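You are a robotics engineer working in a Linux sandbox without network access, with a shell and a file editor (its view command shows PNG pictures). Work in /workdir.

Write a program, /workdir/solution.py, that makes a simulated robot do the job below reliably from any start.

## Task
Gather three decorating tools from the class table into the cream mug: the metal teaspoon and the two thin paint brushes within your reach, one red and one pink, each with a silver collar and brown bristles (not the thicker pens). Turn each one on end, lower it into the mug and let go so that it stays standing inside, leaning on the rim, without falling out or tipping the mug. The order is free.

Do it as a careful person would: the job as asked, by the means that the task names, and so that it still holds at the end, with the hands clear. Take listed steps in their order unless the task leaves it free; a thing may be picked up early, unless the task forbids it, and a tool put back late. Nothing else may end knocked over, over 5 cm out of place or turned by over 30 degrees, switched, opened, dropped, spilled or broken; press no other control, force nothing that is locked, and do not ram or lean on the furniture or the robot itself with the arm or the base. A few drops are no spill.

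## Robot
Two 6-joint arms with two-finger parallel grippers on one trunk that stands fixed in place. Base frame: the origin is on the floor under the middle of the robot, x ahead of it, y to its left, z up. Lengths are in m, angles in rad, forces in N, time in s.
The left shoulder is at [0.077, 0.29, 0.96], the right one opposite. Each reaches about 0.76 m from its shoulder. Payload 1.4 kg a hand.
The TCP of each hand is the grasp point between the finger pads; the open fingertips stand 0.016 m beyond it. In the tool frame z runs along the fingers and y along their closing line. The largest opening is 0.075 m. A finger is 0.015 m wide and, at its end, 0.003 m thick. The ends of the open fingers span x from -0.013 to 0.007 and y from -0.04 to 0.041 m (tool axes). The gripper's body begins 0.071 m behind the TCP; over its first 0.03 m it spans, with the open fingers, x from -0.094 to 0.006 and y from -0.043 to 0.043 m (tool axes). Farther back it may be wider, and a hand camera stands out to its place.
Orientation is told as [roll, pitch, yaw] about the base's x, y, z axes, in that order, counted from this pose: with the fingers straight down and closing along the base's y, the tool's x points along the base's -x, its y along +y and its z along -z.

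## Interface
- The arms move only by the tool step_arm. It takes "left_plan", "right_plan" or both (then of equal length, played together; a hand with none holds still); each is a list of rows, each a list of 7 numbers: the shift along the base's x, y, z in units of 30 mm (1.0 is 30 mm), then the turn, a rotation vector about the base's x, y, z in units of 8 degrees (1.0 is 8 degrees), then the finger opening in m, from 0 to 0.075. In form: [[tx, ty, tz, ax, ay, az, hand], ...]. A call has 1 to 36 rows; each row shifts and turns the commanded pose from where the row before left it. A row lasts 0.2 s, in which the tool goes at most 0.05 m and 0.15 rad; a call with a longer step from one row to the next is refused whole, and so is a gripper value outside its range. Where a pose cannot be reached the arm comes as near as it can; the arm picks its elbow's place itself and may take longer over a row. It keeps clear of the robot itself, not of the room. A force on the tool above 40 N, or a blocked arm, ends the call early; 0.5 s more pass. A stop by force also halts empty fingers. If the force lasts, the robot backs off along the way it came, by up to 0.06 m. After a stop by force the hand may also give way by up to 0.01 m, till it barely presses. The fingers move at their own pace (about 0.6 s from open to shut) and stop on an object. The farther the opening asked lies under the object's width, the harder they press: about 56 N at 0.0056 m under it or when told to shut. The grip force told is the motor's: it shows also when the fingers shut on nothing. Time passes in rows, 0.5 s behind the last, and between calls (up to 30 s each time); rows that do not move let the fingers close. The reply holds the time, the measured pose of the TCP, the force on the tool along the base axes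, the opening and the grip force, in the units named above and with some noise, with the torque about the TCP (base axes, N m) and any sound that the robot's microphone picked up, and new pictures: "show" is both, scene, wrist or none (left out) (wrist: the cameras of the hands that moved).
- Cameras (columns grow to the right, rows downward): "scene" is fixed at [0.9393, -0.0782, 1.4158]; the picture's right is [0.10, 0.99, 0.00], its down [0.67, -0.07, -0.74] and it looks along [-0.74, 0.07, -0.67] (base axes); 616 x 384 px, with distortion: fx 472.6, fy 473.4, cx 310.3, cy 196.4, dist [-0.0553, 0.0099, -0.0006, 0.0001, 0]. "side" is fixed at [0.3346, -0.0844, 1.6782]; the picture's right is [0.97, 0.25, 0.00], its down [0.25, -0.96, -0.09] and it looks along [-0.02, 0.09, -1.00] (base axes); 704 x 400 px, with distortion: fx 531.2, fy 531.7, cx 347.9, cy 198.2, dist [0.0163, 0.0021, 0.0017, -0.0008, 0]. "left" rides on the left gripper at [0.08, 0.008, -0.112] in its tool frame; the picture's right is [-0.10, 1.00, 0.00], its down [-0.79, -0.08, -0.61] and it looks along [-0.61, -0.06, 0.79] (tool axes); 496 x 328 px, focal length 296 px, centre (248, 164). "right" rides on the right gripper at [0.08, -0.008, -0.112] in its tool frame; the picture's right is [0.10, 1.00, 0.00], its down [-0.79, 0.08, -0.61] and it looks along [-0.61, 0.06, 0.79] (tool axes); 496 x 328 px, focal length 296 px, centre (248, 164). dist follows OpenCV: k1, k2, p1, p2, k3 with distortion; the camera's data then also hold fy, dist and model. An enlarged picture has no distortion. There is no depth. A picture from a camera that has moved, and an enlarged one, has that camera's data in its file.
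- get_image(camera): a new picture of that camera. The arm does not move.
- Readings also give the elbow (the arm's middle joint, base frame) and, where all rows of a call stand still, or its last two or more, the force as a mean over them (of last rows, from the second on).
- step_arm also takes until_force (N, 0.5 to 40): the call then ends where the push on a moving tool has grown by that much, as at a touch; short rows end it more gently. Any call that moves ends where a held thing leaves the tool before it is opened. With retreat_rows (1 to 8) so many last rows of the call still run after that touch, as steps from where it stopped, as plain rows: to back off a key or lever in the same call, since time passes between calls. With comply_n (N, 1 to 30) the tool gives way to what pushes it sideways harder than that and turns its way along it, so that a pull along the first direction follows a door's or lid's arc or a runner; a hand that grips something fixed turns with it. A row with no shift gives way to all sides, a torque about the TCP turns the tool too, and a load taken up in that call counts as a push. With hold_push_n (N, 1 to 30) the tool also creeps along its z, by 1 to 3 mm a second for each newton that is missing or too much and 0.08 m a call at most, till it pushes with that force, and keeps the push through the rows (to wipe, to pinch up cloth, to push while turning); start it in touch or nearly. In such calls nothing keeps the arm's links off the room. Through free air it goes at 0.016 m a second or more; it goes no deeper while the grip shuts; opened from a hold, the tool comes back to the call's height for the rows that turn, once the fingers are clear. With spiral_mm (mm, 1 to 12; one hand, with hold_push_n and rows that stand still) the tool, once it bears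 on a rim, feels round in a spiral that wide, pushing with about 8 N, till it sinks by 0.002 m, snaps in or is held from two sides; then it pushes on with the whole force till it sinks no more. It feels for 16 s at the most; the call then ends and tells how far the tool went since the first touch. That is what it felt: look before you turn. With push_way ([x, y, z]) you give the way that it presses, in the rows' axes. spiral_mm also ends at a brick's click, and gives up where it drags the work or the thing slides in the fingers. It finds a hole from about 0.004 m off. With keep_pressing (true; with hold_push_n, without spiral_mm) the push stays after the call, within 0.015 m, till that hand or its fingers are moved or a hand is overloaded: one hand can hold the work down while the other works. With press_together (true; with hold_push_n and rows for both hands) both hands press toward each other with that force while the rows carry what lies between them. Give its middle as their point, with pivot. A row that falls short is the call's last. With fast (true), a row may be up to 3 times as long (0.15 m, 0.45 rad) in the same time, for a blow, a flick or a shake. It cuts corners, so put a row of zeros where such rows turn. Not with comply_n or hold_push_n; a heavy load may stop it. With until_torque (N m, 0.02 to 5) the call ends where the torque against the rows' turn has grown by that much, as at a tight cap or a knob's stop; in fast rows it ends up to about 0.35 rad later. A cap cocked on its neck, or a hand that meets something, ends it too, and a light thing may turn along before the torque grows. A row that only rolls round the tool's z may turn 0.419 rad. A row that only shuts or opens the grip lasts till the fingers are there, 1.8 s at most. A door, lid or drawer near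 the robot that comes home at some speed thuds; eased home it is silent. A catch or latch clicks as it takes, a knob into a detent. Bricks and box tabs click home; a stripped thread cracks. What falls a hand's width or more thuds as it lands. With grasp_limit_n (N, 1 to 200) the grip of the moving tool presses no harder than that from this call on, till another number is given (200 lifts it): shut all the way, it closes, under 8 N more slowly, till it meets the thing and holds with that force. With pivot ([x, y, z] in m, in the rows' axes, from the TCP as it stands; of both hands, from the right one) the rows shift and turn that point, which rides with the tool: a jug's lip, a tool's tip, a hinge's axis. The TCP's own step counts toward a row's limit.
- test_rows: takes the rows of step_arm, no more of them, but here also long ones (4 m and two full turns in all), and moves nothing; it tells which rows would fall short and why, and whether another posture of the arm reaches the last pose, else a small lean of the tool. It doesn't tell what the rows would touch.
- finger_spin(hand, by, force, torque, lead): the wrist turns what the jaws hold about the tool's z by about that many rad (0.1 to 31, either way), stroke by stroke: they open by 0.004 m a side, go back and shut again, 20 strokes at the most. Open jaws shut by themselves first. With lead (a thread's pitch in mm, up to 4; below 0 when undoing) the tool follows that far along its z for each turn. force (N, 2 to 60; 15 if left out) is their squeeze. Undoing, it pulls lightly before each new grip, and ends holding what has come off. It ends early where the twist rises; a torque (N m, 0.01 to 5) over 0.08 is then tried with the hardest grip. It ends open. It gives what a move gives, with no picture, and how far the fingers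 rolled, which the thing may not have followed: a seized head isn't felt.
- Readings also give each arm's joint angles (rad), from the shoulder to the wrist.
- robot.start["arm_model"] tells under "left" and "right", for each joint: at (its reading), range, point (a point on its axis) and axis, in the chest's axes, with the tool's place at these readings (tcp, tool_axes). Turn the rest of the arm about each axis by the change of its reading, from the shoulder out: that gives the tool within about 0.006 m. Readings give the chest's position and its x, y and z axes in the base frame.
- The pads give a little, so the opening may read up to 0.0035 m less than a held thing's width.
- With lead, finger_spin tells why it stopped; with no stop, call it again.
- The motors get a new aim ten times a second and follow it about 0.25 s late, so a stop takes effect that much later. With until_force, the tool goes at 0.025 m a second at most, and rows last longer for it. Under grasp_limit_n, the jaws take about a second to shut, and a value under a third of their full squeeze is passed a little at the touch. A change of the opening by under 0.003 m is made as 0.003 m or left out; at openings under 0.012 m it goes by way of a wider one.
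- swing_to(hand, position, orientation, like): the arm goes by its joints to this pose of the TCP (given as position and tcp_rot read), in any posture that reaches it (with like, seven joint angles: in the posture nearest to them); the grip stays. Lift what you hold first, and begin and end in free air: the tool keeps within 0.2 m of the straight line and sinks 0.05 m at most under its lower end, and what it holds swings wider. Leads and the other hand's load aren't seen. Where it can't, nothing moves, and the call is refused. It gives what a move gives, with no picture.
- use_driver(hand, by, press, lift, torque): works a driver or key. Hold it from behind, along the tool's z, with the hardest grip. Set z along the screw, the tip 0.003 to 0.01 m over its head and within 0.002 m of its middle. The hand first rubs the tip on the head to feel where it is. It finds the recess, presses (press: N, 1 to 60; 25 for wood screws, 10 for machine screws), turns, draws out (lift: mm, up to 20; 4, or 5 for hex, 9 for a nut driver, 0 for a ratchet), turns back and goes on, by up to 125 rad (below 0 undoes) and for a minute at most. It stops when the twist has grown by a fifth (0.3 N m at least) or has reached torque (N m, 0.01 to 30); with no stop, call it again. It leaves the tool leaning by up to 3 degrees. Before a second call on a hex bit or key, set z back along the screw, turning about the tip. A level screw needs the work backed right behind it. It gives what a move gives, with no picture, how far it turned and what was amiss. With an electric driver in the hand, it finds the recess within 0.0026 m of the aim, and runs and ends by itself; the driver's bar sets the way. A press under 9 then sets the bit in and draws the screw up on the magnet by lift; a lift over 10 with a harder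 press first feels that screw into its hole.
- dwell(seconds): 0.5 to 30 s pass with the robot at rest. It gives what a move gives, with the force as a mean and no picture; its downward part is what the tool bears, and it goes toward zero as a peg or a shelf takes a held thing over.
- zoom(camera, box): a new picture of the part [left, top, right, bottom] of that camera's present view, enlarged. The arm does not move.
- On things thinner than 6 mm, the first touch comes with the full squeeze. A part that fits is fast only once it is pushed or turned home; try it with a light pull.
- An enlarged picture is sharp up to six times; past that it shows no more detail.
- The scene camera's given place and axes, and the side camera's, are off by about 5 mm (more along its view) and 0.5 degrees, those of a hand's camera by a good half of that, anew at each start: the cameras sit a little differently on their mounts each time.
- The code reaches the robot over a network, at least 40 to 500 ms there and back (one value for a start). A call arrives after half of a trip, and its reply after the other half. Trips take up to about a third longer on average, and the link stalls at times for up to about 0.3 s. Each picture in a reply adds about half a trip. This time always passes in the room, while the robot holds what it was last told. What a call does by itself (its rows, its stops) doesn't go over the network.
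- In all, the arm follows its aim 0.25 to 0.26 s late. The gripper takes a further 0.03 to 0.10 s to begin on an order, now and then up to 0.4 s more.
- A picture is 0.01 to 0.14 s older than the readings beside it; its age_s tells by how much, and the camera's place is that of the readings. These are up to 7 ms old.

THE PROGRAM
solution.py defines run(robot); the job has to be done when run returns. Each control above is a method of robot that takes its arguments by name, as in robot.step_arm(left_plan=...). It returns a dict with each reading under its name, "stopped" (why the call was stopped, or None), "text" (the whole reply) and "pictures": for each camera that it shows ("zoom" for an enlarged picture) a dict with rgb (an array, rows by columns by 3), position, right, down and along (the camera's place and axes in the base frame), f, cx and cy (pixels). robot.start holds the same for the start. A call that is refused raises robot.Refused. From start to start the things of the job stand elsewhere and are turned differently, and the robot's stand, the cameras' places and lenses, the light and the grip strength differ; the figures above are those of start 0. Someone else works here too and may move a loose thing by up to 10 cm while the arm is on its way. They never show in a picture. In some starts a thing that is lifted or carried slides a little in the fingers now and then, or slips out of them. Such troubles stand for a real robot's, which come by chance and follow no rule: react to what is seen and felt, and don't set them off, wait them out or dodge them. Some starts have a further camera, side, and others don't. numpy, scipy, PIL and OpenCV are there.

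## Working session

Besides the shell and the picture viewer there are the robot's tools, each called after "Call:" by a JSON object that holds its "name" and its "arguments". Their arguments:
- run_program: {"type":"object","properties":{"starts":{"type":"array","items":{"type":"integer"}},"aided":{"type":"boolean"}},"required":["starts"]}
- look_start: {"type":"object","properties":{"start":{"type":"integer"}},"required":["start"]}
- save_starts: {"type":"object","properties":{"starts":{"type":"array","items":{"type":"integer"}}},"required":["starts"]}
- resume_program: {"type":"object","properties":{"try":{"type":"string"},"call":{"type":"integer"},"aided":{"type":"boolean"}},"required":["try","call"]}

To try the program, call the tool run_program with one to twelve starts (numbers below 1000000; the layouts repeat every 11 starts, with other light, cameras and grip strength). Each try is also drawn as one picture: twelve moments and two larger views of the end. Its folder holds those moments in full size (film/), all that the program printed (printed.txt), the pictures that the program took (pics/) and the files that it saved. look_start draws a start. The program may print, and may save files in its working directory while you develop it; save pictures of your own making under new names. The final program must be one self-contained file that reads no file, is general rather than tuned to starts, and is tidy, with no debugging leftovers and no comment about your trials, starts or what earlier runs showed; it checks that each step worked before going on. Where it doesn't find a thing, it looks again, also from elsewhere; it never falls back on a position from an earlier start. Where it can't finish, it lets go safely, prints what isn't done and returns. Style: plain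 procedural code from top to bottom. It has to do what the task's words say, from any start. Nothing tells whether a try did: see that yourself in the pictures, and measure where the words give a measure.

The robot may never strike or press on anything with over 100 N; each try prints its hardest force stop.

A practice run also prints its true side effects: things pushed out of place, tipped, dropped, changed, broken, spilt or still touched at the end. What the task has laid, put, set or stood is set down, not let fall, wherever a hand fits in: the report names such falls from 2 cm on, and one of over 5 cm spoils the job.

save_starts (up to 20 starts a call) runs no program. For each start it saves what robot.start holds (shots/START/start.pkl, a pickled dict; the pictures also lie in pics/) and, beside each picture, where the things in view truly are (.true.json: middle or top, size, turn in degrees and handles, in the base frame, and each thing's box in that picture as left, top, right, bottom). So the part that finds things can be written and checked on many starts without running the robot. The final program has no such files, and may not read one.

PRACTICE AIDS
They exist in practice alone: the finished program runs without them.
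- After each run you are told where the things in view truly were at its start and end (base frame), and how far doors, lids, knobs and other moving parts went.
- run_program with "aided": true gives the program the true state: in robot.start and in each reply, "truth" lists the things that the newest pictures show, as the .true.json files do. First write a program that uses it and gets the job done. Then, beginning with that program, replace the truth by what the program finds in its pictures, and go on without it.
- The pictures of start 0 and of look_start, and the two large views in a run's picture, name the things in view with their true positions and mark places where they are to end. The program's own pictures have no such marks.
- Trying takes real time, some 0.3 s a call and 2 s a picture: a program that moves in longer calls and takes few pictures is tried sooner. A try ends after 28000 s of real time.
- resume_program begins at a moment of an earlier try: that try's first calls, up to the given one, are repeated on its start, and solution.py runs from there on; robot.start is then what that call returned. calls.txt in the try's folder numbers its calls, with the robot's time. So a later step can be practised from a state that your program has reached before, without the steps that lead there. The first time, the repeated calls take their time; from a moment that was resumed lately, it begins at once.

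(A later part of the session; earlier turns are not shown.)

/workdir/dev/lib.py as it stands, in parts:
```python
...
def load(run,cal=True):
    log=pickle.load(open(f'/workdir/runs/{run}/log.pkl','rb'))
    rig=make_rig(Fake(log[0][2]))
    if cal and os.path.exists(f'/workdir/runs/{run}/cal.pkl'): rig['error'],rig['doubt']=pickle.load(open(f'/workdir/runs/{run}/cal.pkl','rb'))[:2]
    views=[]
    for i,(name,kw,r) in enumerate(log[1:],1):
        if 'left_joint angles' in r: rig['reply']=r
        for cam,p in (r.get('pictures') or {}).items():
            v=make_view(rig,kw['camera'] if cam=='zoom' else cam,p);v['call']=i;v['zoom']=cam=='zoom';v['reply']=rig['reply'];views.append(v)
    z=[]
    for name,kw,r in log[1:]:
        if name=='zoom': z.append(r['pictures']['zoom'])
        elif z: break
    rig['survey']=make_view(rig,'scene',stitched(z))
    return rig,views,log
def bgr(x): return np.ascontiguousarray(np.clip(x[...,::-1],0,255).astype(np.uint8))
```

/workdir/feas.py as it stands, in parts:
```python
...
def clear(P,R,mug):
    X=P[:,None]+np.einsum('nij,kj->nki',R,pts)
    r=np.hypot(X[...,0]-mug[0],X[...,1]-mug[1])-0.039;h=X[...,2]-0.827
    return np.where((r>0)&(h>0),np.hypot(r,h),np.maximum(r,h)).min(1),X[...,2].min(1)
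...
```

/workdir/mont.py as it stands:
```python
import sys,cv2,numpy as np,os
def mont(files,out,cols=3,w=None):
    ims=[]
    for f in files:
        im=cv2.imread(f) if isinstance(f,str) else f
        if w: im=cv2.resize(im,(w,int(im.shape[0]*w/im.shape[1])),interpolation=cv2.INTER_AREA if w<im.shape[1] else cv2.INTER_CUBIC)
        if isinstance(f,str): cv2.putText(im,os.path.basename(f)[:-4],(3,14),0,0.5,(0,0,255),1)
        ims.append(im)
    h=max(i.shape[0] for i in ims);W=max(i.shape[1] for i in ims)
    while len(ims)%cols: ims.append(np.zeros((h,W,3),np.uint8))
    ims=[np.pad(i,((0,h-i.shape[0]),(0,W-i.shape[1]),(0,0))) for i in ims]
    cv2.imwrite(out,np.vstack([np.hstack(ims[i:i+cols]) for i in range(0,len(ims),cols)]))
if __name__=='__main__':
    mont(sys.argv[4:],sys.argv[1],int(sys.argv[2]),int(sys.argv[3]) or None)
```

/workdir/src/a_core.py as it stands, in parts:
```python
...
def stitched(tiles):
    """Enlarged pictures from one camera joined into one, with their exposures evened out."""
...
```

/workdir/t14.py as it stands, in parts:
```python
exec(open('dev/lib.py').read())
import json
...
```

```bash
cd /workdir && cat > show.py <<'E'
import sys;exec(open('dev/lib.py').read())
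run=sys.argv[1];log=pickle.load(open(f'runs/{run}/log.pkl','rb'))
ims=[];pend=[]
def flush(i):
    if pend:
        im=bgr(stitched(pend)['rgb']);pend.clear();ims.append((i-1,im))
for i,(name,kw,r) in enumerate(log[1:],1):
    if name=='zoom': pend.append(r['pictures']['zoom']);continue
    flush(i)
    for cam,p in (r.get('pictures') or {}).items(): ims.append((i,bgr(p['rgb'])))
flush(len(log))
a,b=int(sys.argv[2]),int(sys.argv[3]);cols=int(sys.argv[4]) if len(sys.argv)>4 else 4;W=int(sys.argv[5]) if len(sys.argv)>5 else 400
out=[]
for i,im in ims:
    if a<=i<=b:
        k=min(W/im.shape[1],W*0.67/im.shape[0]);im=cv2.resize(im,None,fx=k,fy=k,interpolation=cv2.INTER_AREA if k<1 else cv2.INTER_CUBIC);cv2.putText(im,str(i),(3,14),0,0.5,(0,0,255),2);out.append(im)
print([i for i,_ in ims]);mont(out,'v/m.png',cols)
E
python3 show.py 007_start3 34 200 4 420
```

```text
[8, 10, 12, 14, 17, 19, 21, 28, 30, 33, 40, 42, 49, 51, 54, 58, 60, 63, 65, 68, 69, 73, 80, 82, 85, 92, 94, 97, 99, 102, 103, 107, 114]
```

View /workdir/v/m.png

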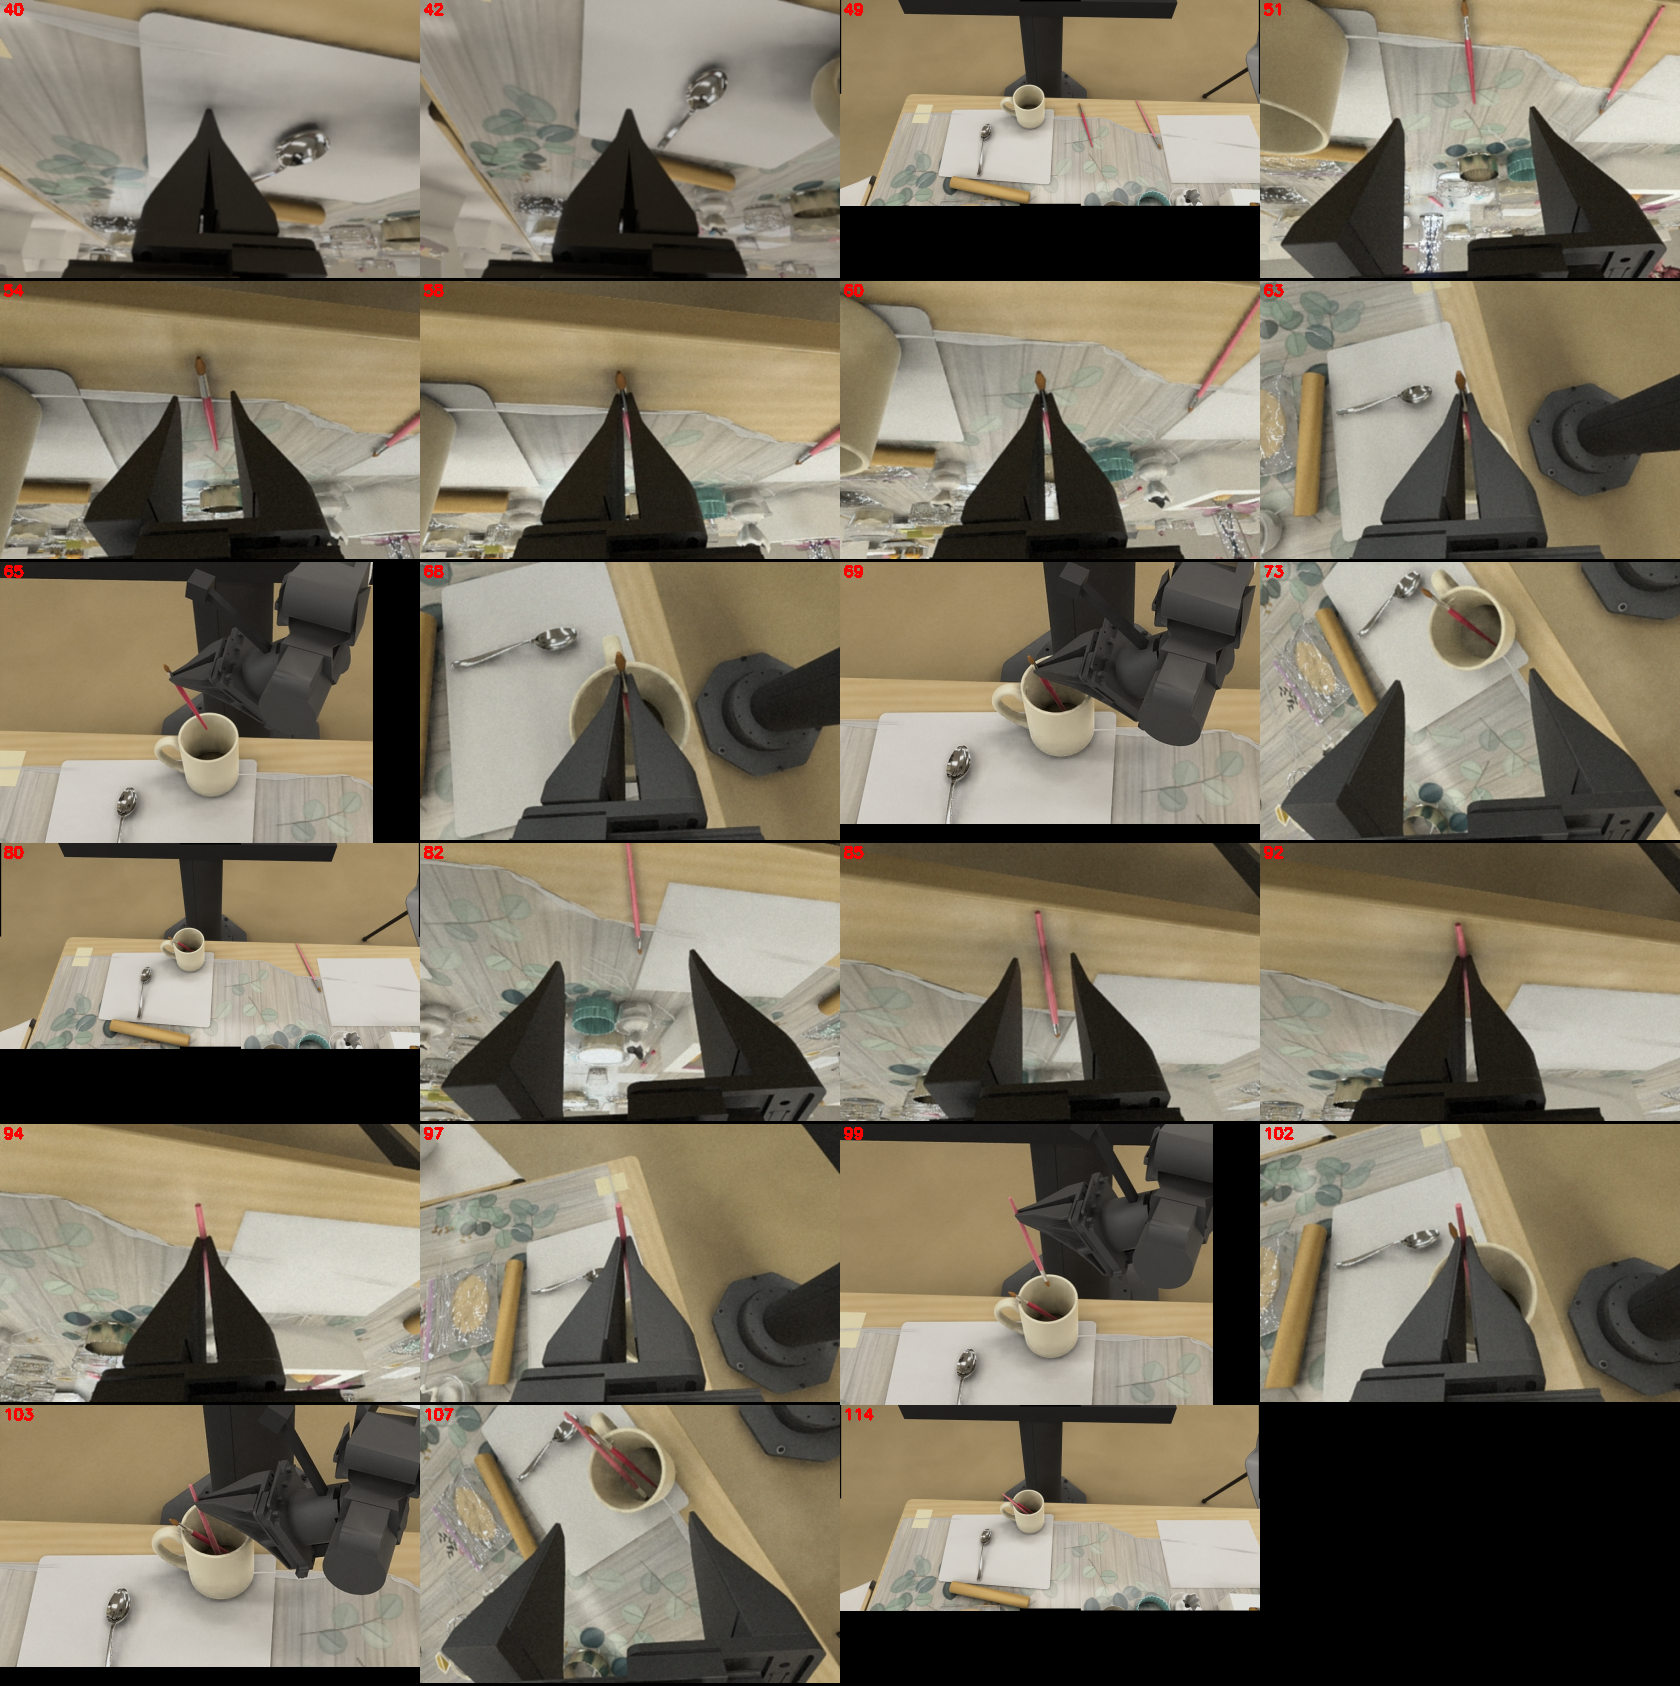

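```bash
cd /workdir && ls && wc -l src/*.py dev/*.py
```

```text
ba.py
build.py
dev
feas.py
fit.py
geo.py
kin.py
lay.py
mont.py
pics
runs
shots
show.py
solution.py
src
start0
summ.py
t1.py
t10.py
t11.py
t12.py
t13.py
t14.py
t2.py
t3.py
t4.py
t5.py
t6.py
t7.py
t8.py
t8s.py
t9.py
tips.py
v
  408 src/a_core.py
  152 src/b_vision.py
  176 src/c_plan.py
   60 src/d_act.py
   68 dev/exp1.py
   39 dev/lib.py
   20 dev/record.py
   47 dev/survey.py
  970 total
```

```bash
cd /workdir && cat src/a_core.py
```

```text
"""Stand the teaspoon and the two thin paint brushes in the cream mug."""
import cv2
import numpy as np
from scipy.optimize import least_squares
from scipy.spatial.transform import Rotation

TABLE = 0.73
UP = np.array([0.0, 0.0, 1.0])
SIDE = {"left": 1, "right": -1}


# ---------------------------------------------------------------- geometry

def turn(vector):
    return Rotation.from_rotvec(vector).as_matrix()


def heading(angle):
    return np.stack([np.cos(angle), np.sin(angle), 0.0 * angle], -1)


def norm(vector):
    return np.linalg.norm(vector, axis=-1)


def grid(*values):
    """All combinations of the given values, one flat array for each."""
    return [a.ravel() for a in np.meshgrid(*values, indexing="ij")]


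def hand_axes(yaw, tilt, roll):
    """Tool axes that look along yaw, with the fingers tilted forward and rolled sideways."""
    angles = np.stack(np.broadcast_arrays(-tilt, roll, yaw), -1)
    return Rotation.from_euler("yxz", angles).as_matrix() @ np.diag([-1.0, 1.0, -1.0])


# -------------------------------------------------------------- kinematics
# Both arms are described by the same six angles: swing, shoulder, elbow, wrist pitch,
# wrist yaw and roll. All functions take batches.

UPPER_ARM, FOREARM, FOREARM_BEND, WRIST_LINK, SHOULDER_OUT = 0.264, 0.2522, 0.2408, 0.0739, 0.02
WRIST_TO_TCP = np.array([0.044, 0.0, 0.1665])
JOINT_LOW = np.radians([-100, -60, 24, -76, 14, -111])
JOINT_HIGH = np.radians([100, 105, 150, 76, 166, 111])


def shoulder(hand):
    return np.array([0.06, 0.3 * SIDE[hand], 0.96])


def tool_pose(hand, q):
    swing, lift, elbow, pitch, yaw, roll = np.moveaxis(q, -1, 0)[..., None]
    out, across = heading(swing[..., 0]), heading(swing[..., 0] + np.pi / 2)
    upper, fore, link = (np.sin(a) * out + np.cos(a) * UP
                         for a in (lift, lift + elbow - FOREARM_BEND, lift + elbow + pitch))
    wrist = shoulder(hand) + SHOULDER_OUT * out + UPPER_ARM * upper + FOREARM * fore + WRIST_LINK * link
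    z = np.sin(yaw) * link + np.cos(yaw) * across
    y = np.sin(yaw) * across - np.cos(yaw) * link
    x = np.cross(y, z)
    axes = np.stack([np.cos(roll) * x - np.sin(roll) * y, np.sin(roll) * x + np.cos(roll) * y, z], -1)
    return wrist + axes @ WRIST_TO_TCP, axes


def joints_for(hand, position, axes):
    """Joint angles that give a tool pose; beyond reach, those of the stretched arm."""
    wrist = position - axes @ WRIST_TO_TCP - shoulder(hand)
    swing = np.arctan2(wrist[..., 1], wrist[..., 0])
    out = np.einsum("...i,...ij->...j", heading(swing), axes)
    across = np.einsum("...i,...ij->...j", heading(swing + np.pi / 2), axes)
    link = np.arctan2(out[..., 2], axes[..., 2, 2]) % (2 * np.pi)
    reach = norm(wrist[..., :2]) - SHOULDER_OUT - WRIST_LINK * np.sin(link)
    rise = wrist[..., 2] - WRIST_LINK * np.cos(link)
    cosine = (reach ** 2 + rise ** 2 - UPPER_ARM ** 2 - FOREARM ** 2) / (2 * UPPER_ARM * FOREARM)
    bend = np.arccos(np.clip(cosine, -1, 1))
    lift = np.arctan2(reach, rise) - np.arctan2(FOREARM * np.sin(bend), UPPER_ARM + FOREARM * np.cos(bend))
    elbow = bend + FOREARM_BEND
    yaw = np.arccos(np.clip(across[..., 2], -1, 1))
    return np.stack([swing, lift, elbow, link - lift - elbow, yaw, np.arctan2(-across[..., 0], across[..., 1])], -1)


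def joint_room(q):
    """Distance of the tightest joint from the range that is used; negative outside it."""
    return np.minimum(q - JOINT_LOW, JOINT_HIGH - q).min(-1)


# ----------------------------------------------------------------- cameras
# A view is a picture with its camera's calibrated place ("at") and axes.

def project(view, points):
    local = (np.asarray(points) - view["at"]) @ view["axes"]
    depth = np.maximum(local[..., 2], 1e-3)
    return np.stack([view["f"] * local[..., 0] / depth + view["cx"],
                     view["f"] * local[..., 1] / depth + view["cy"]], -1)


def on_plane(view, pixels, height):
    """Where the rays through the pixels meet a level plane."""
    pixels = np.asarray(pixels, float)
    local = np.stack([(pixels[..., 0] - view["cx"]) / view["f"], (pixels[..., 1] - view["cy"]) / view["f"],
                      np.ones(pixels.shape[:-1])], -1)
    rays = local @ view["axes"].T
    return view["at"] + rays * ((height - view["at"][2]) / np.minimum(rays[..., 2], -0.02))[..., None]


def sample(view, image, points):
    """Values of an image of the view at a two-dimensional array of points, and which of them it shows."""
    pixels = (project(view, points) - 0.5).astype(np.float32)
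    shown = cv2.remap(view["clear"], pixels, None, cv2.INTER_NEAREST) > 0
    return cv2.remap(image, pixels, None, cv2.INTER_LINEAR, borderMode=cv2.BORDER_REPLICATE), shown


def plane_points(centre, half, step, height):
    """A square grid on a level plane: x grows with the column, y with the row."""
    offsets = step * np.arange(-round(half / step), round(half / step) + 1)
    x, y = np.meshgrid(centre[0] + offsets, centre[1] + offsets)
    return np.stack([x, y, np.full_like(x, height)], -1)


def blur(image, sigma, mask=None):
    image = image.astype(np.float32)
    if mask is None:
        return cv2.GaussianBlur(image, (0, 0), sigma)
    weight = (mask if image.ndim == 2 else np.dstack([mask] * image.shape[2])).astype(np.float32)
    return blur(image * weight, sigma) / (blur(weight, sigma) + 1e-6)


def disc(radius):
    return cv2.getStructuringElement(cv2.MORPH_ELLIPSE, (2 * radius + 1, 2 * radius + 1))


# ---------------------------------------------------------- the hand's shape
# In the tool frame. The fingers are wedges: straight on the camera's side, sloping on the other.

FINGER_EDGE = np.array([[0.006, 0.016], [0.006, 0.0], [0.006, -0.015], [0.006, -0.03], [0.006, -0.045],
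                        [-0.006, 0.016], [-0.014, 0.008], [-0.022, 0.0], [-0.032, -0.01], [-0.042, -0.02],
                        [-0.054, -0.03], [-0.072, -0.043], [-0.097, -0.051]])
CARRIAGE = np.stack(grid([-0.097, -0.065, -0.03, 0.006], [-0.046, -0.023, 0.0, 0.023, 0.046], [-0.056, -0.085]), -1)
CAMERA_MOUNT = np.array([[0.03, 0.0, -0.118], [0.055, 0.0, -0.118], [0.075, 0.0, -0.118], [0.088, 0.0, -0.138]]
                        + [[x, y, z] for x, z in ((0.088, -0.107), (0.104, -0.123)) for y in (-0.02, 0.0, 0.02)])
WRIST = np.stack(grid([-0.075, -0.044, -0.013], [-0.03, 0.03], [-0.12, -0.16, -0.2]), -1)
WIDE_OPEN = 0.075


def finger_thickness(z):
    return np.interp(z, [-0.043, -0.009, 0.016], [0.027, 0.007, 0.003])


def finger_points(opening, sign):
    x, z = FINGER_EDGE.T
    return np.concatenate([np.stack([x, sign * (opening / 2 + share * finger_thickness(z)), z], -1) for share in (0, 1)])


def hand_points(opening):
    return np.concatenate([finger_points(opening, 1), finger_points(opening, -1), CARRIAGE, CAMERA_MOUNT, WRIST])


def gap_to_box(points, low, high):
    outside = np.maximum(np.subtract(low, points), np.subtract(points, high))
    return norm(np.maximum(outside, 0)) + np.minimum(outside.max(-1), 0)


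def gap_to_hand(position, axes, opening, points):
    """Distance of each of the points from the solid hand, for a batch of poses."""
    local = (points - position[..., None, :]) @ axes
    x, y, z = np.moveaxis(local, -1, 0)
    slope = np.interp(z, FINGER_EDGE[:4:-1, 1], FINGER_EDGE[:4:-1, 0])
    fingers = np.max([z - 0.016, -0.056 - z, x - 0.006, 0.7 * (slope - x), np.abs(y) - opening / 2 - finger_thickness(z)], 0)
    return np.min([fingers] + [gap_to_box(local, part.min(0), part.max(0)) for part in (CARRIAGE, CAMERA_MOUNT, WRIST)], 0)


def placed(position, axes, points):
    """Points of the tool frame in the base frame, for a batch of poses."""
    return position[..., None, :] + points @ np.swapaxes(axes, -1, -2)


# ------------------------------------------------------------- calibration
# The motors' angles and the cameras' mounts are all a little off. One error vector holds
# the scene camera's turn and shift and, for each arm, six joint offsets and its camera's
# turn and shift. Each hand picture of the table is matched with the scene camera's and refines it.

SCENE_ERROR = slice(0, 6)
JOINT_ERROR = {"left": slice(6, 12), "right": slice(18, 24)}
MOUNT_ERROR = {"left": slice(12, 18), "right": slice(24, 30)}
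ERROR_SPREAD = np.array([0.008] * 3 + [0.006] * 3 + 2 * ([0.012, 0.02, 0.02, 0.05, 0.04, 0.04] + [0.005] * 3 + [0.004] * 3))
JOINT_PLAY = np.radians([0.15, 0.2, 0.2, 0.35, 0.35, 0.3])
SHARPNESS = 0.00075
FINGERTIPS = np.array([[0.0055, -0.0387, 0.0155], [0.0055, 0.0387, 0.0155]])


def read_joints(reply, hand):
    swing, lift, _, elbow, pitch, yaw, roll = reply[hand + "_joint angles"]
    side = SIDE[hand]
    return np.array([-side * swing, lift, elbow, pitch, np.pi / 2 - side * (yaw - np.pi / 2), side * roll])


def picture_axes(picture):
    return Rotation.from_matrix(np.stack([picture["right"], picture["down"], picture["along"]], -1)).as_matrix()


def make_rig(robot):
    """Everything that is known about the robot and the table."""
    rig = {"robot": robot, "reply": robot.start, "error": np.zeros(30), "doubt": np.diag(ERROR_SPREAD ** 2),
           "mount": {}, "opening": {}, "mug": None, "standing": {}}
    for hand in SIDE:
        picture = robot.start["pictures"][hand]
        position, axes = tool_pose(hand, read_joints(robot.start, hand))
        rig["mount"][hand] = ((picture["position"] - position) @ axes, axes.T @ picture_axes(picture))
        rig["opening"][hand] = float(np.clip(robot.start[hand + "_opening"], 0, WIDE_OPEN))
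    return rig


def true_joints(rig, hand):
    return read_joints(rig["reply"], hand) + rig["error"][JOINT_ERROR[hand]]


def calibrated(rig, view, error=None):
    """The view with its camera placed by the given, or else the present, calibration."""
    error = rig["error"] if error is None else error
    hand = view["camera"]
    if hand == "scene":
        slip = error[SCENE_ERROR]
        return dict(view, at=view["position"] + slip[3:], axes=turn(slip[:3]) @ view["given_axes"])
    slip = error[MOUNT_ERROR[hand]]
    position, axes = tool_pose(hand, view["joints"] + error[JOINT_ERROR[hand]])
    offset, mount_axes = rig["mount"][hand]
    return dict(view, at=position + axes @ (offset + slip[3:]), axes=axes @ turn(slip[:3]) @ mount_axes,
                tool=(position, axes))


def make_view(rig, camera, picture):
    """A calibrated view, with a mask of the pixels that a hand camera's own fingers leave clear."""
    clear = picture.get("filled", np.ones(picture["rgb"].shape[:2])).astype(np.uint8)
    view = dict(picture, camera=camera, given_axes=picture_axes(picture), clear=clear, rgb=picture["rgb"].astype(np.float32))
    if camera != "scene":
        view["joints"] = read_joints(rig["reply"], camera)
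    view = calibrated(rig, view)
    if camera != "scene":
        opening = rig["reply"][camera + "_opening"]
        for part in (finger_points(opening, 1), finger_points(opening, -1), CARRIAGE * [1, 1.6, 1]):
            outline = cv2.convexHull(project(view, placed(*view["tool"], part)).astype(np.int32))
            cv2.fillConvexPoly(view["clear"], outline, 0)
        view["clear"] = cv2.erode(view["clear"], disc(3))
    return view


def hand_view(rig, hand):
    step(rig, hand, [[0.0] * 6 + [rig["opening"][hand]]], show="wrist")
    return make_view(rig, hand, rig["reply"]["pictures"][hand])


def stitched(tiles):
    """Enlarged pictures from one camera joined into one, with their exposures evened out."""
    size, f = np.array(tiles[0]["rgb"].shape[1::-1]), tiles[0]["f"]
    corners = np.array([(np.outer([0, 1], size) - [tile["cx"], tile["cy"]]) * f / tile["f"] for tile in tiles])
    low = corners.min((0, 1))
    width, height = np.ceil(corners.max((0, 1)) - low).astype(int)
    ramp = np.outer(*(np.minimum(np.arange(n), np.arange(n)[::-1]) + 0.5 for n in size[::-1]))
    total, weight = np.zeros((height, width, 3), np.float32), np.zeros((height, width, 1), np.float32)
    for tile, corner in zip(tiles, corners):
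        scale = f / tile["f"]
        placing = np.c_[scale * np.eye(2), corner[0] - low + (scale - 1) / 2]
        rgb = cv2.warpAffine(tile["rgb"].astype(np.float32), placing, (width, height), borderMode=cv2.BORDER_REPLICATE)
        share = cv2.warpAffine(ramp.astype(np.float32), placing, (width, height))[..., None]
        both = (share * weight)[..., 0] > 0
        gain = np.median((total[both] / weight[both] + 1) / (rgb[both] + 1), 0) if both.any() else 1
        total, weight = total + gain * rgb * share, weight + share
    return dict(tiles[0], rgb=total / (weight + 1e-6), cx=-low[0], cy=-low[1], filled=weight[..., 0] > 0.1)


def scene_view(rig, points):
    """A sharp picture from the scene camera that covers the points, as far as it sees them."""
    whole = make_view(rig, "scene", rig["robot"].start["pictures"]["scene"])
    size, pixels = np.array(whole["rgb"].shape[1::-1]), project(whole, points)
    part = size / np.clip(norm(points.mean(0) - whole["at"]) / whole["f"] / SHARPNESS, 1, 6)
    spare = np.maximum(part - np.ptp(pixels, axis=0), 0) / 2
    first, last = np.clip([pixels.min(0) - spare, pixels.max(0) + spare - part], 0, size - part)
    counts = np.ceil((last - first) / (0.88 * part) - 0.05).astype(int) + 1
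    corners = np.stack(grid(*map(np.linspace, first, last, counts)), -1)
    tiles = [rig["robot"].zoom(camera="scene", box=np.r_[corner, corner + part].tolist())["pictures"]["zoom"]
             for corner in corners]
    return make_view(rig, "scene", stitched(tiles))


def refine(rig, misfit):
    """Fold a measurement into the calibration, unless it disagrees with what is known."""
    root = np.linalg.cholesky(rig["doubt"])
    fit = least_squares(lambda v: np.r_[v, misfit(rig["error"] + root @ v)], np.zeros(30), method="lm")
    if norm(fit.x) > 7:
        return False
    rig["error"] = rig["error"] + root @ fit.x
    rig["doubt"] = root @ np.linalg.inv(fit.jac.T @ fit.jac) @ root.T
    return True


def texture(view, points):
    """Fine pattern of the table, free of the cameras' brightness, and where it is seen."""
    colours, seen = sample(view, view["rgb"], points)
    light = np.log(colours.mean(2) + 10)
    return np.tanh((blur(light, 1, seen) - blur(light, 5, seen)) / 0.05) * seen, seen


def table_matches(rig, view, step_size, reach):
    """Pairs of table points, as the hand camera and as the scene camera place the same patch."""
    middle = on_plane(view, [view["cx"], view["cy"] / 2], TABLE)
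    points = plane_points(middle, 0.22 + reach * step_size, step_size, TABLE)
    own, seen = texture(view, points)
    known, _ = texture(calibrated(rig, rig["survey"]), points)
    patch = 13
    seen &= norm(points - view["at"]) < 4 * (view["at"][2] - TABLE)
    seen = cv2.erode(seen.astype(np.uint8), np.ones((2 * patch + 5, 2 * patch + 5)))
    places = np.arange(patch + reach, len(points) - patch - reach, 8)
    pairs = []
    for row, col in zip(*grid(places, places)):
        if not seen[row, col]:
            continue
        piece = own[row - patch:row + patch + 1, col - patch:col + patch + 1]
        area = known[row - patch - reach:row + patch + reach + 1, col - patch - reach:col + patch + reach + 1]
        fit = cv2.matchTemplate(area, piece, cv2.TM_CCOEFF_NORMED)
        _, best, _, (x, y) = cv2.minMaxLoc(fit)
        if best < 0.55 or not (1 < x < 2 * reach - 1 and 1 < y < 2 * reach - 1):
            continue
        near = fit[y - 2:y + 3, x - 2:x + 3]
        if best - max(near[::4].max(), near[:, ::4].max()) < 0.03:
            continue
        fine = [(a - b) / (2 * (a + b - 2 * best) - 1e-9) for a, b in (near[2, 1:4:2], near[1:4:2, 2])]
        pairs.append([points[row, col], points[row, col] + step_size * np.r_[np.add([x, y], fine) - reach, 0]])
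    return np.reshape(pairs, (-1, 2, 3))


def register(rig, view, coarse=False):
    """Refine the calibration with a hand view of the table. Gives the corrected view, or None."""
    joints = JOINT_ERROR[view["camera"]]
    rig["doubt"][joints, joints] += np.diag(JOINT_PLAY ** 2)
    before = rig["error"], rig["doubt"]
    scene = calibrated(rig, rig["survey"])
    for step_size, reach in ([(0.002, 32)] if coarse else []) + [(0.001, 14), (0.001, 5)]:
        view, scene = calibrated(rig, view), calibrated(rig, scene)
        pairs = table_matches(rig, view, step_size, reach)
        rig["error"], rig["doubt"] = before
        if len(pairs) < 12:
            return None
        _, agree = cv2.findHomography(pairs[:, 0, :2] / step_size, pairs[:, 1, :2] / step_size, cv2.RANSAC, 1.2)
        pairs = pairs[agree.ravel() > 0]
        if len(pairs) < 12:
            return None
        own, known = project(view, pairs[:, 0]), project(scene, pairs[:, 1])
        noise = 0.5 * step_size * np.sqrt(len(pairs) / 12)

        def misfit(error):
            apart = on_plane(calibrated(rig, view, error), own, TABLE) - on_plane(calibrated(rig, scene, error), known, TABLE)
            return apart[:, :2].ravel() / noise

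        if not refine(rig, misfit):
            return None
    return calibrated(rig, view)


def register_fingertips(rig, views):
    """Find the open fingertips in several views of one hand camera and refine its mount."""
    brightest = np.max([blur(view["rgb"].max(2), 0.6) for view in views], 0)
    view, found = calibrated(rig, views[-1]), []
    for col, row in project(view, placed(*view["tool"], FINGERTIPS)).astype(int):
        window = cv2.resize(brightest[row - 24:row + 32, col - 24:col + 24], None, fx=4, fy=4, interpolation=cv2.INTER_CUBIC)
        dark = window < (np.percentile(window, 3) + np.percentile(window, 70)) / 2
        _, labels = cv2.connectedComponents(cv2.morphologyEx(dark.astype(np.uint8), cv2.MORPH_OPEN, disc(4)))
        rows, cols = np.nonzero(labels == np.bincount(labels[-1], labels[-1] > 0).argmax())
        found.append([col - 24 + (cols[rows < rows.min() + 5].mean() + 0.5) / 4, row - 24 + rows.min() / 4])

    def misfit(error):
        moved = calibrated(rig, view, error)
        return (project(moved, placed(*moved["tool"], FINGERTIPS)) - found).ravel() / 0.6

    return refine(rig, misfit)


# ------------------------------------------------------------------ motion

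def step(rig, hand, rows, **options):
    """Play rows on one arm; gives the reason for a stop, or None."""
    rows = np.array(rows, float).tolist()
    for first in range(0, len(rows), 36):
        rig["reply"] = rig["robot"].step_arm(**{hand + "_plan": rows[first:first + 36]}, **options)
        if rig["reply"]["stopped"]:
            return rig["reply"]["stopped"]
    return None


def turns_between(axes):
    return Rotation.from_matrix(axes[1:] @ np.swapaxes(axes[:-1], 1, 2)).as_rotvec()


def follow(rig, hand, waypoints, pace=0.04, **options):
    """Move through true joint positions, by at most pace metres a row."""
    corners = np.vstack([true_joints(rig, hand), waypoints])
    path = np.concatenate([np.linspace(a, b, 30) for a, b in zip(corners, corners[1:])])
    positions, axes = tool_pose(hand, path)
    effort = np.maximum(norm(np.diff(positions, axis=0)) / pace, norm(turns_between(axes)) / min(5 * pace, 0.13))
    progress = np.r_[0, np.cumsum(effort)]
    marks = np.linspace(0, progress[-1], int(progress[-1]) + 2)
    path = np.stack([np.interp(marks, progress, joint) for joint in path.T], -1)
    positions, axes = tool_pose(hand, path - rig["error"][JOINT_ERROR[hand]])
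    rows = np.c_[np.diff(positions, axis=0) / 0.03, turns_between(axes) / np.radians(8), np.full(len(path) - 1, rig["opening"][hand])]
    return step(rig, hand, rows, **options)


def set_opening(rig, hand, opening, **options):
    rig["opening"][hand] = opening
    return step(rig, hand, [[0.0] * 6 + [opening]] * 2, **options)
```

```bash
cd /workdir && cat src/b_vision.py
```

```text
# ----------------------------------------------------------- seeing the tools
# A tool's pose is the place of its tail end and the unit vector toward its head.

LENGTH = {"teaspoon": 0.140, "red brush": 0.135, "pink brush": 0.155}
LYING_HEIGHT = {"teaspoon": TABLE + 0.009, "red brush": TABLE + 0.0035, "pink brush": TABLE + 0.0035}
PAINT, REDNESS, METAL, GLINT = range(4)


def soft(value, low, high):
    return np.clip((value - low) / (high - low), 0, 1)


def balanced(view):
    """Log colours of the view, with the grey of the table cloth and the mat made neutral."""
    colours = np.log(blur(view["rgb"], 0.6) + 10)
    some = colours[::4, ::4][view["clear"][::4, ::4] > 0]
    grey = some[(np.ptp(some, axis=1) < 0.3) & (some[:, 1] > np.median(some[:, 1]))]
    return colours - (np.median(grey, 0) if len(grey) > 200 else np.median(some))


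def with_marks(view, spot):
    """The view with maps of how much each pixel looks like paint, is red, looks like steel and glints."""
    millimetre = 0.001 * view["f"] / norm(spot - view["at"])
    red, green, blue = balanced(view).transpose(2, 0, 1)
    light = (red + green + blue) / 3
    paint = soft(np.minimum(red - green, red + blue - 2 * green), 0.06, 0.36)
    detail = np.abs(light - blur(light, 2 * millimetre, view["clear"]))
    tint = blur(np.dstack([red - green, green - blue]), millimetre)
    neutral = soft(tint[..., 0], -0.14, -0.05) * soft(tint[..., 0], 0.25, 0.14) * soft(tint[..., 1], 0.45, 0.25)
    metal = neutral * np.tanh((np.maximum(-blur(light, 0.8 * millimetre), 0) + 3 * blur(detail, 1.2 * millimetre)) ** 2 / 0.4)
    glint = np.tanh(blur(cv2.morphologyEx(light, cv2.MORPH_TOPHAT, disc(int(3 * millimetre) + 1)), 3 * millimetre) / 0.1)
    return dict(view, marks=np.dstack([paint, (red - green) / 0.15, metal, glint]).astype(np.float32))


def tool_parts(name):
    """Each part's mark, stations along the tool, offsets of its inside and surround, and weight.

    A negative weight stands for places where the mark has to be absent.
    """
    length = LENGTH[name]
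    if name == "teaspoon":
        return [(METAL, np.linspace(0.003, 0.088, 15), 0.0015, 0.01, 1),
                (METAL, np.linspace(0.105, 0.131, 5), 0.008, 0.021, 1),
                (GLINT, np.linspace(0.109, 0.127, 4), 0.003, 0.025, 0.8),
                (METAL, np.array([-0.011, -0.007, -0.003]), 0.0, 0.01, -0.5),
                (METAL, length + np.array([0.005, 0.009, 0.013]), 0.0, 0.01, -0.5)]
    return [(PAINT, np.linspace(0.003, length - 0.037, 16), 0.001, 0.007, 1),
            (METAL, length - np.array([0.028, 0.023, 0.018]), 0.001, 0.008, 0.2),
            (REDNESS, length - np.array([0.009, 0.006]), 0.0, 0.007, 0.4),
            (PAINT, np.r_[-0.008, -0.003, length - np.array([0.031, 0.025, 0.019])], 0.0, 0.02, -1)]


def likeness(view, name, tails, ways, in_sight=None):
    """How well a marked view shows the tool in each of the poses, from 0 to 1."""
    across = np.cross(tails - view["at"], ways)
    across /= norm(across)[:, None]
    result = np.ones(len(tails))
    for mark, stations, inside, outside, weight in tool_parts(name):
        spine = tails[:, None] + stations[:, None] * ways[:, None]
        points = spine[:, :, None] + np.array([-inside, inside, -outside, outside])[:, None] * across[:, None, None]
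        values, shown = sample(view, view["marks"], points.reshape(len(tails), -1, 3))
        values, shown = values.reshape(len(tails), -1, 4, 4), shown.reshape(len(tails), -1, 4)
        seen = shown[..., :2].all(-1) if in_sight is None else shown[..., :2].all(-1) & in_sight(spine)
        contrast = np.clip(values[..., :2, mark].mean(-1) - (values[..., 2:, mark] * shown[..., 2:]).max(-1), 0, 1)
        evidence = np.where(seen, contrast if weight > 0 else 1 - contrast, 0.3 if weight > 0 else 0.8).mean(1)
        if mark == PAINT and weight > 0:
            redder = soft((values[..., :2, REDNESS].mean(-1) * seen).max(1), 3.5, 4.4)
            evidence *= 0.5 + 0.5 * (redder if name == "red brush" else 1 - redder)
        result *= 1 - abs(weight) * (1 - evidence)
    return result


def best_fit(score, guesses, steps, keep=6):
    """Improve the best few guesses on ever finer grids; gives the best values and their score."""
    scores = np.concatenate([score(guesses[i:i + 4000]) for i in range(0, len(guesses), 4000)])
    nudges = np.stack(grid(*[[0, -2, -1, 1, 2]] * len(steps)), -1) * steps
    found = []
    for _ in range(keep):
        values = guesses[scores.argmax()]
        scores[(np.abs(guesses - values) < 5 * np.array(steps)).all(1)] = -1
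        for scale in (1, 0.5, 0.25):
            tried = score(values + scale * nudges)
            values = values + scale * nudges[tried.argmax()]
        found.append((values, tried.max()))
    return max(found, key=lambda fit: fit[1])


def find_lying(view, name, centre, half):
    """The tool on the table within a square: its tail, its way and its likeness."""
    view = with_marks(view, centre)
    height, length = LYING_HEIGHT[name], LENGTH[name]
    points = plane_points(centre, half, 0.002, height)
    marks, seen = sample(view, view["marks"], points)
    if name == "teaspoon":
        steel = np.minimum(marks[..., METAL], marks[..., GLINT]) * seen
        anchor, mark = length - 0.023, blur(steel, 3) - blur(steel, 9)
        likely = (mark > 0.15) & (mark > 0.9 * cv2.dilate(mark, disc(5)))
    else:
        anchor, mark = length / 2, marks[..., PAINT] * seen
        likely = (mark > 0.6) & (cv2.blur(mark, (13, 13)) < 0.6)
    likely &= within_reach(points)
    if not likely.any():
        return None, None, 0.0
    spots = points[likely][np.argsort(-mark[likely])[:1200]]
    index, angle = grid(np.arange(len(spots)), np.radians(np.arange(0, 360, 4)))

    def poses(values):
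        ways = heading(values[:, 2])
        return np.c_[values[:, :2], np.full(len(values), height)] - anchor * ways, ways

    values, score = best_fit(lambda v: likeness(view, name, *poses(v)), np.c_[spots[index, :2], angle], [0.0015, 0.0015, 0.025])
    tails, ways = poses(values[None])
    return tails[0], ways[0], score


def within_reach(points):
    return np.minimum(*(norm(points - shoulder(hand)) for hand in SIDE)) < 0.8


# ------------------------------------------------------------- seeing the mug

MUG_FLOOR, MUG_RIM, MUG_INNER, MUG_OUTER = TABLE + 0.009, TABLE + 0.097, 0.035, 0.039
HANDLE_TOP, HANDLE_OUT = TABLE + 0.086, 0.077
AROUND = heading(np.radians(np.arange(0, 360, 10)))


def cream_marks(view):
    """Maps of the brightness and of how well the colour fits the mug's glaze."""
    red, green, blue = balanced(view).transpose(2, 0, 1)
    warm, yellow = blur(red - green, 1), blur(green - blue, 1)
    cream = soft(yellow, 0.03, 0.08) * soft(yellow, 0.28, 0.22) * soft(warm, -0.05, -0.01) * soft(warm, 0.13, 0.09)
    return np.dstack([green, cream]).astype(np.float32)


def find_mug(view, centre, half):
    """The mug within a square, by its bright rim round a shaded inside: the middle of its foot and its likeness."""
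    marks = cream_marks(view)

    def score(values):
        middles = np.c_[values, np.full(len(values), MUG_RIM)][:, None]
        (rim, rim_seen), (wall, seen), (deep, _) = (sample(view, marks, middles + radius * AROUND)
                                                    for radius in (0.037, 0.0325, 0.026))
        evidence = np.tanh(np.maximum(rim[..., 0] - wall[..., 0], 0) / 0.25) * np.maximum(wall[..., 1], deep[..., 1])
        return np.where(rim_seen & seen, evidence, 0.15).mean(1)

    points = plane_points(centre, half, 0.003, MUG_RIM)
    inside, seen = sample(view, marks, points)
    likely = (blur(inside[..., 1] * seen, 4) > 0.3) & within_reach(points)
    if not likely.any():
        return None, 0.0
    values, best = best_fit(score, points[likely][:, :2], [0.0015, 0.0015])
    return np.r_[values, TABLE], best
```

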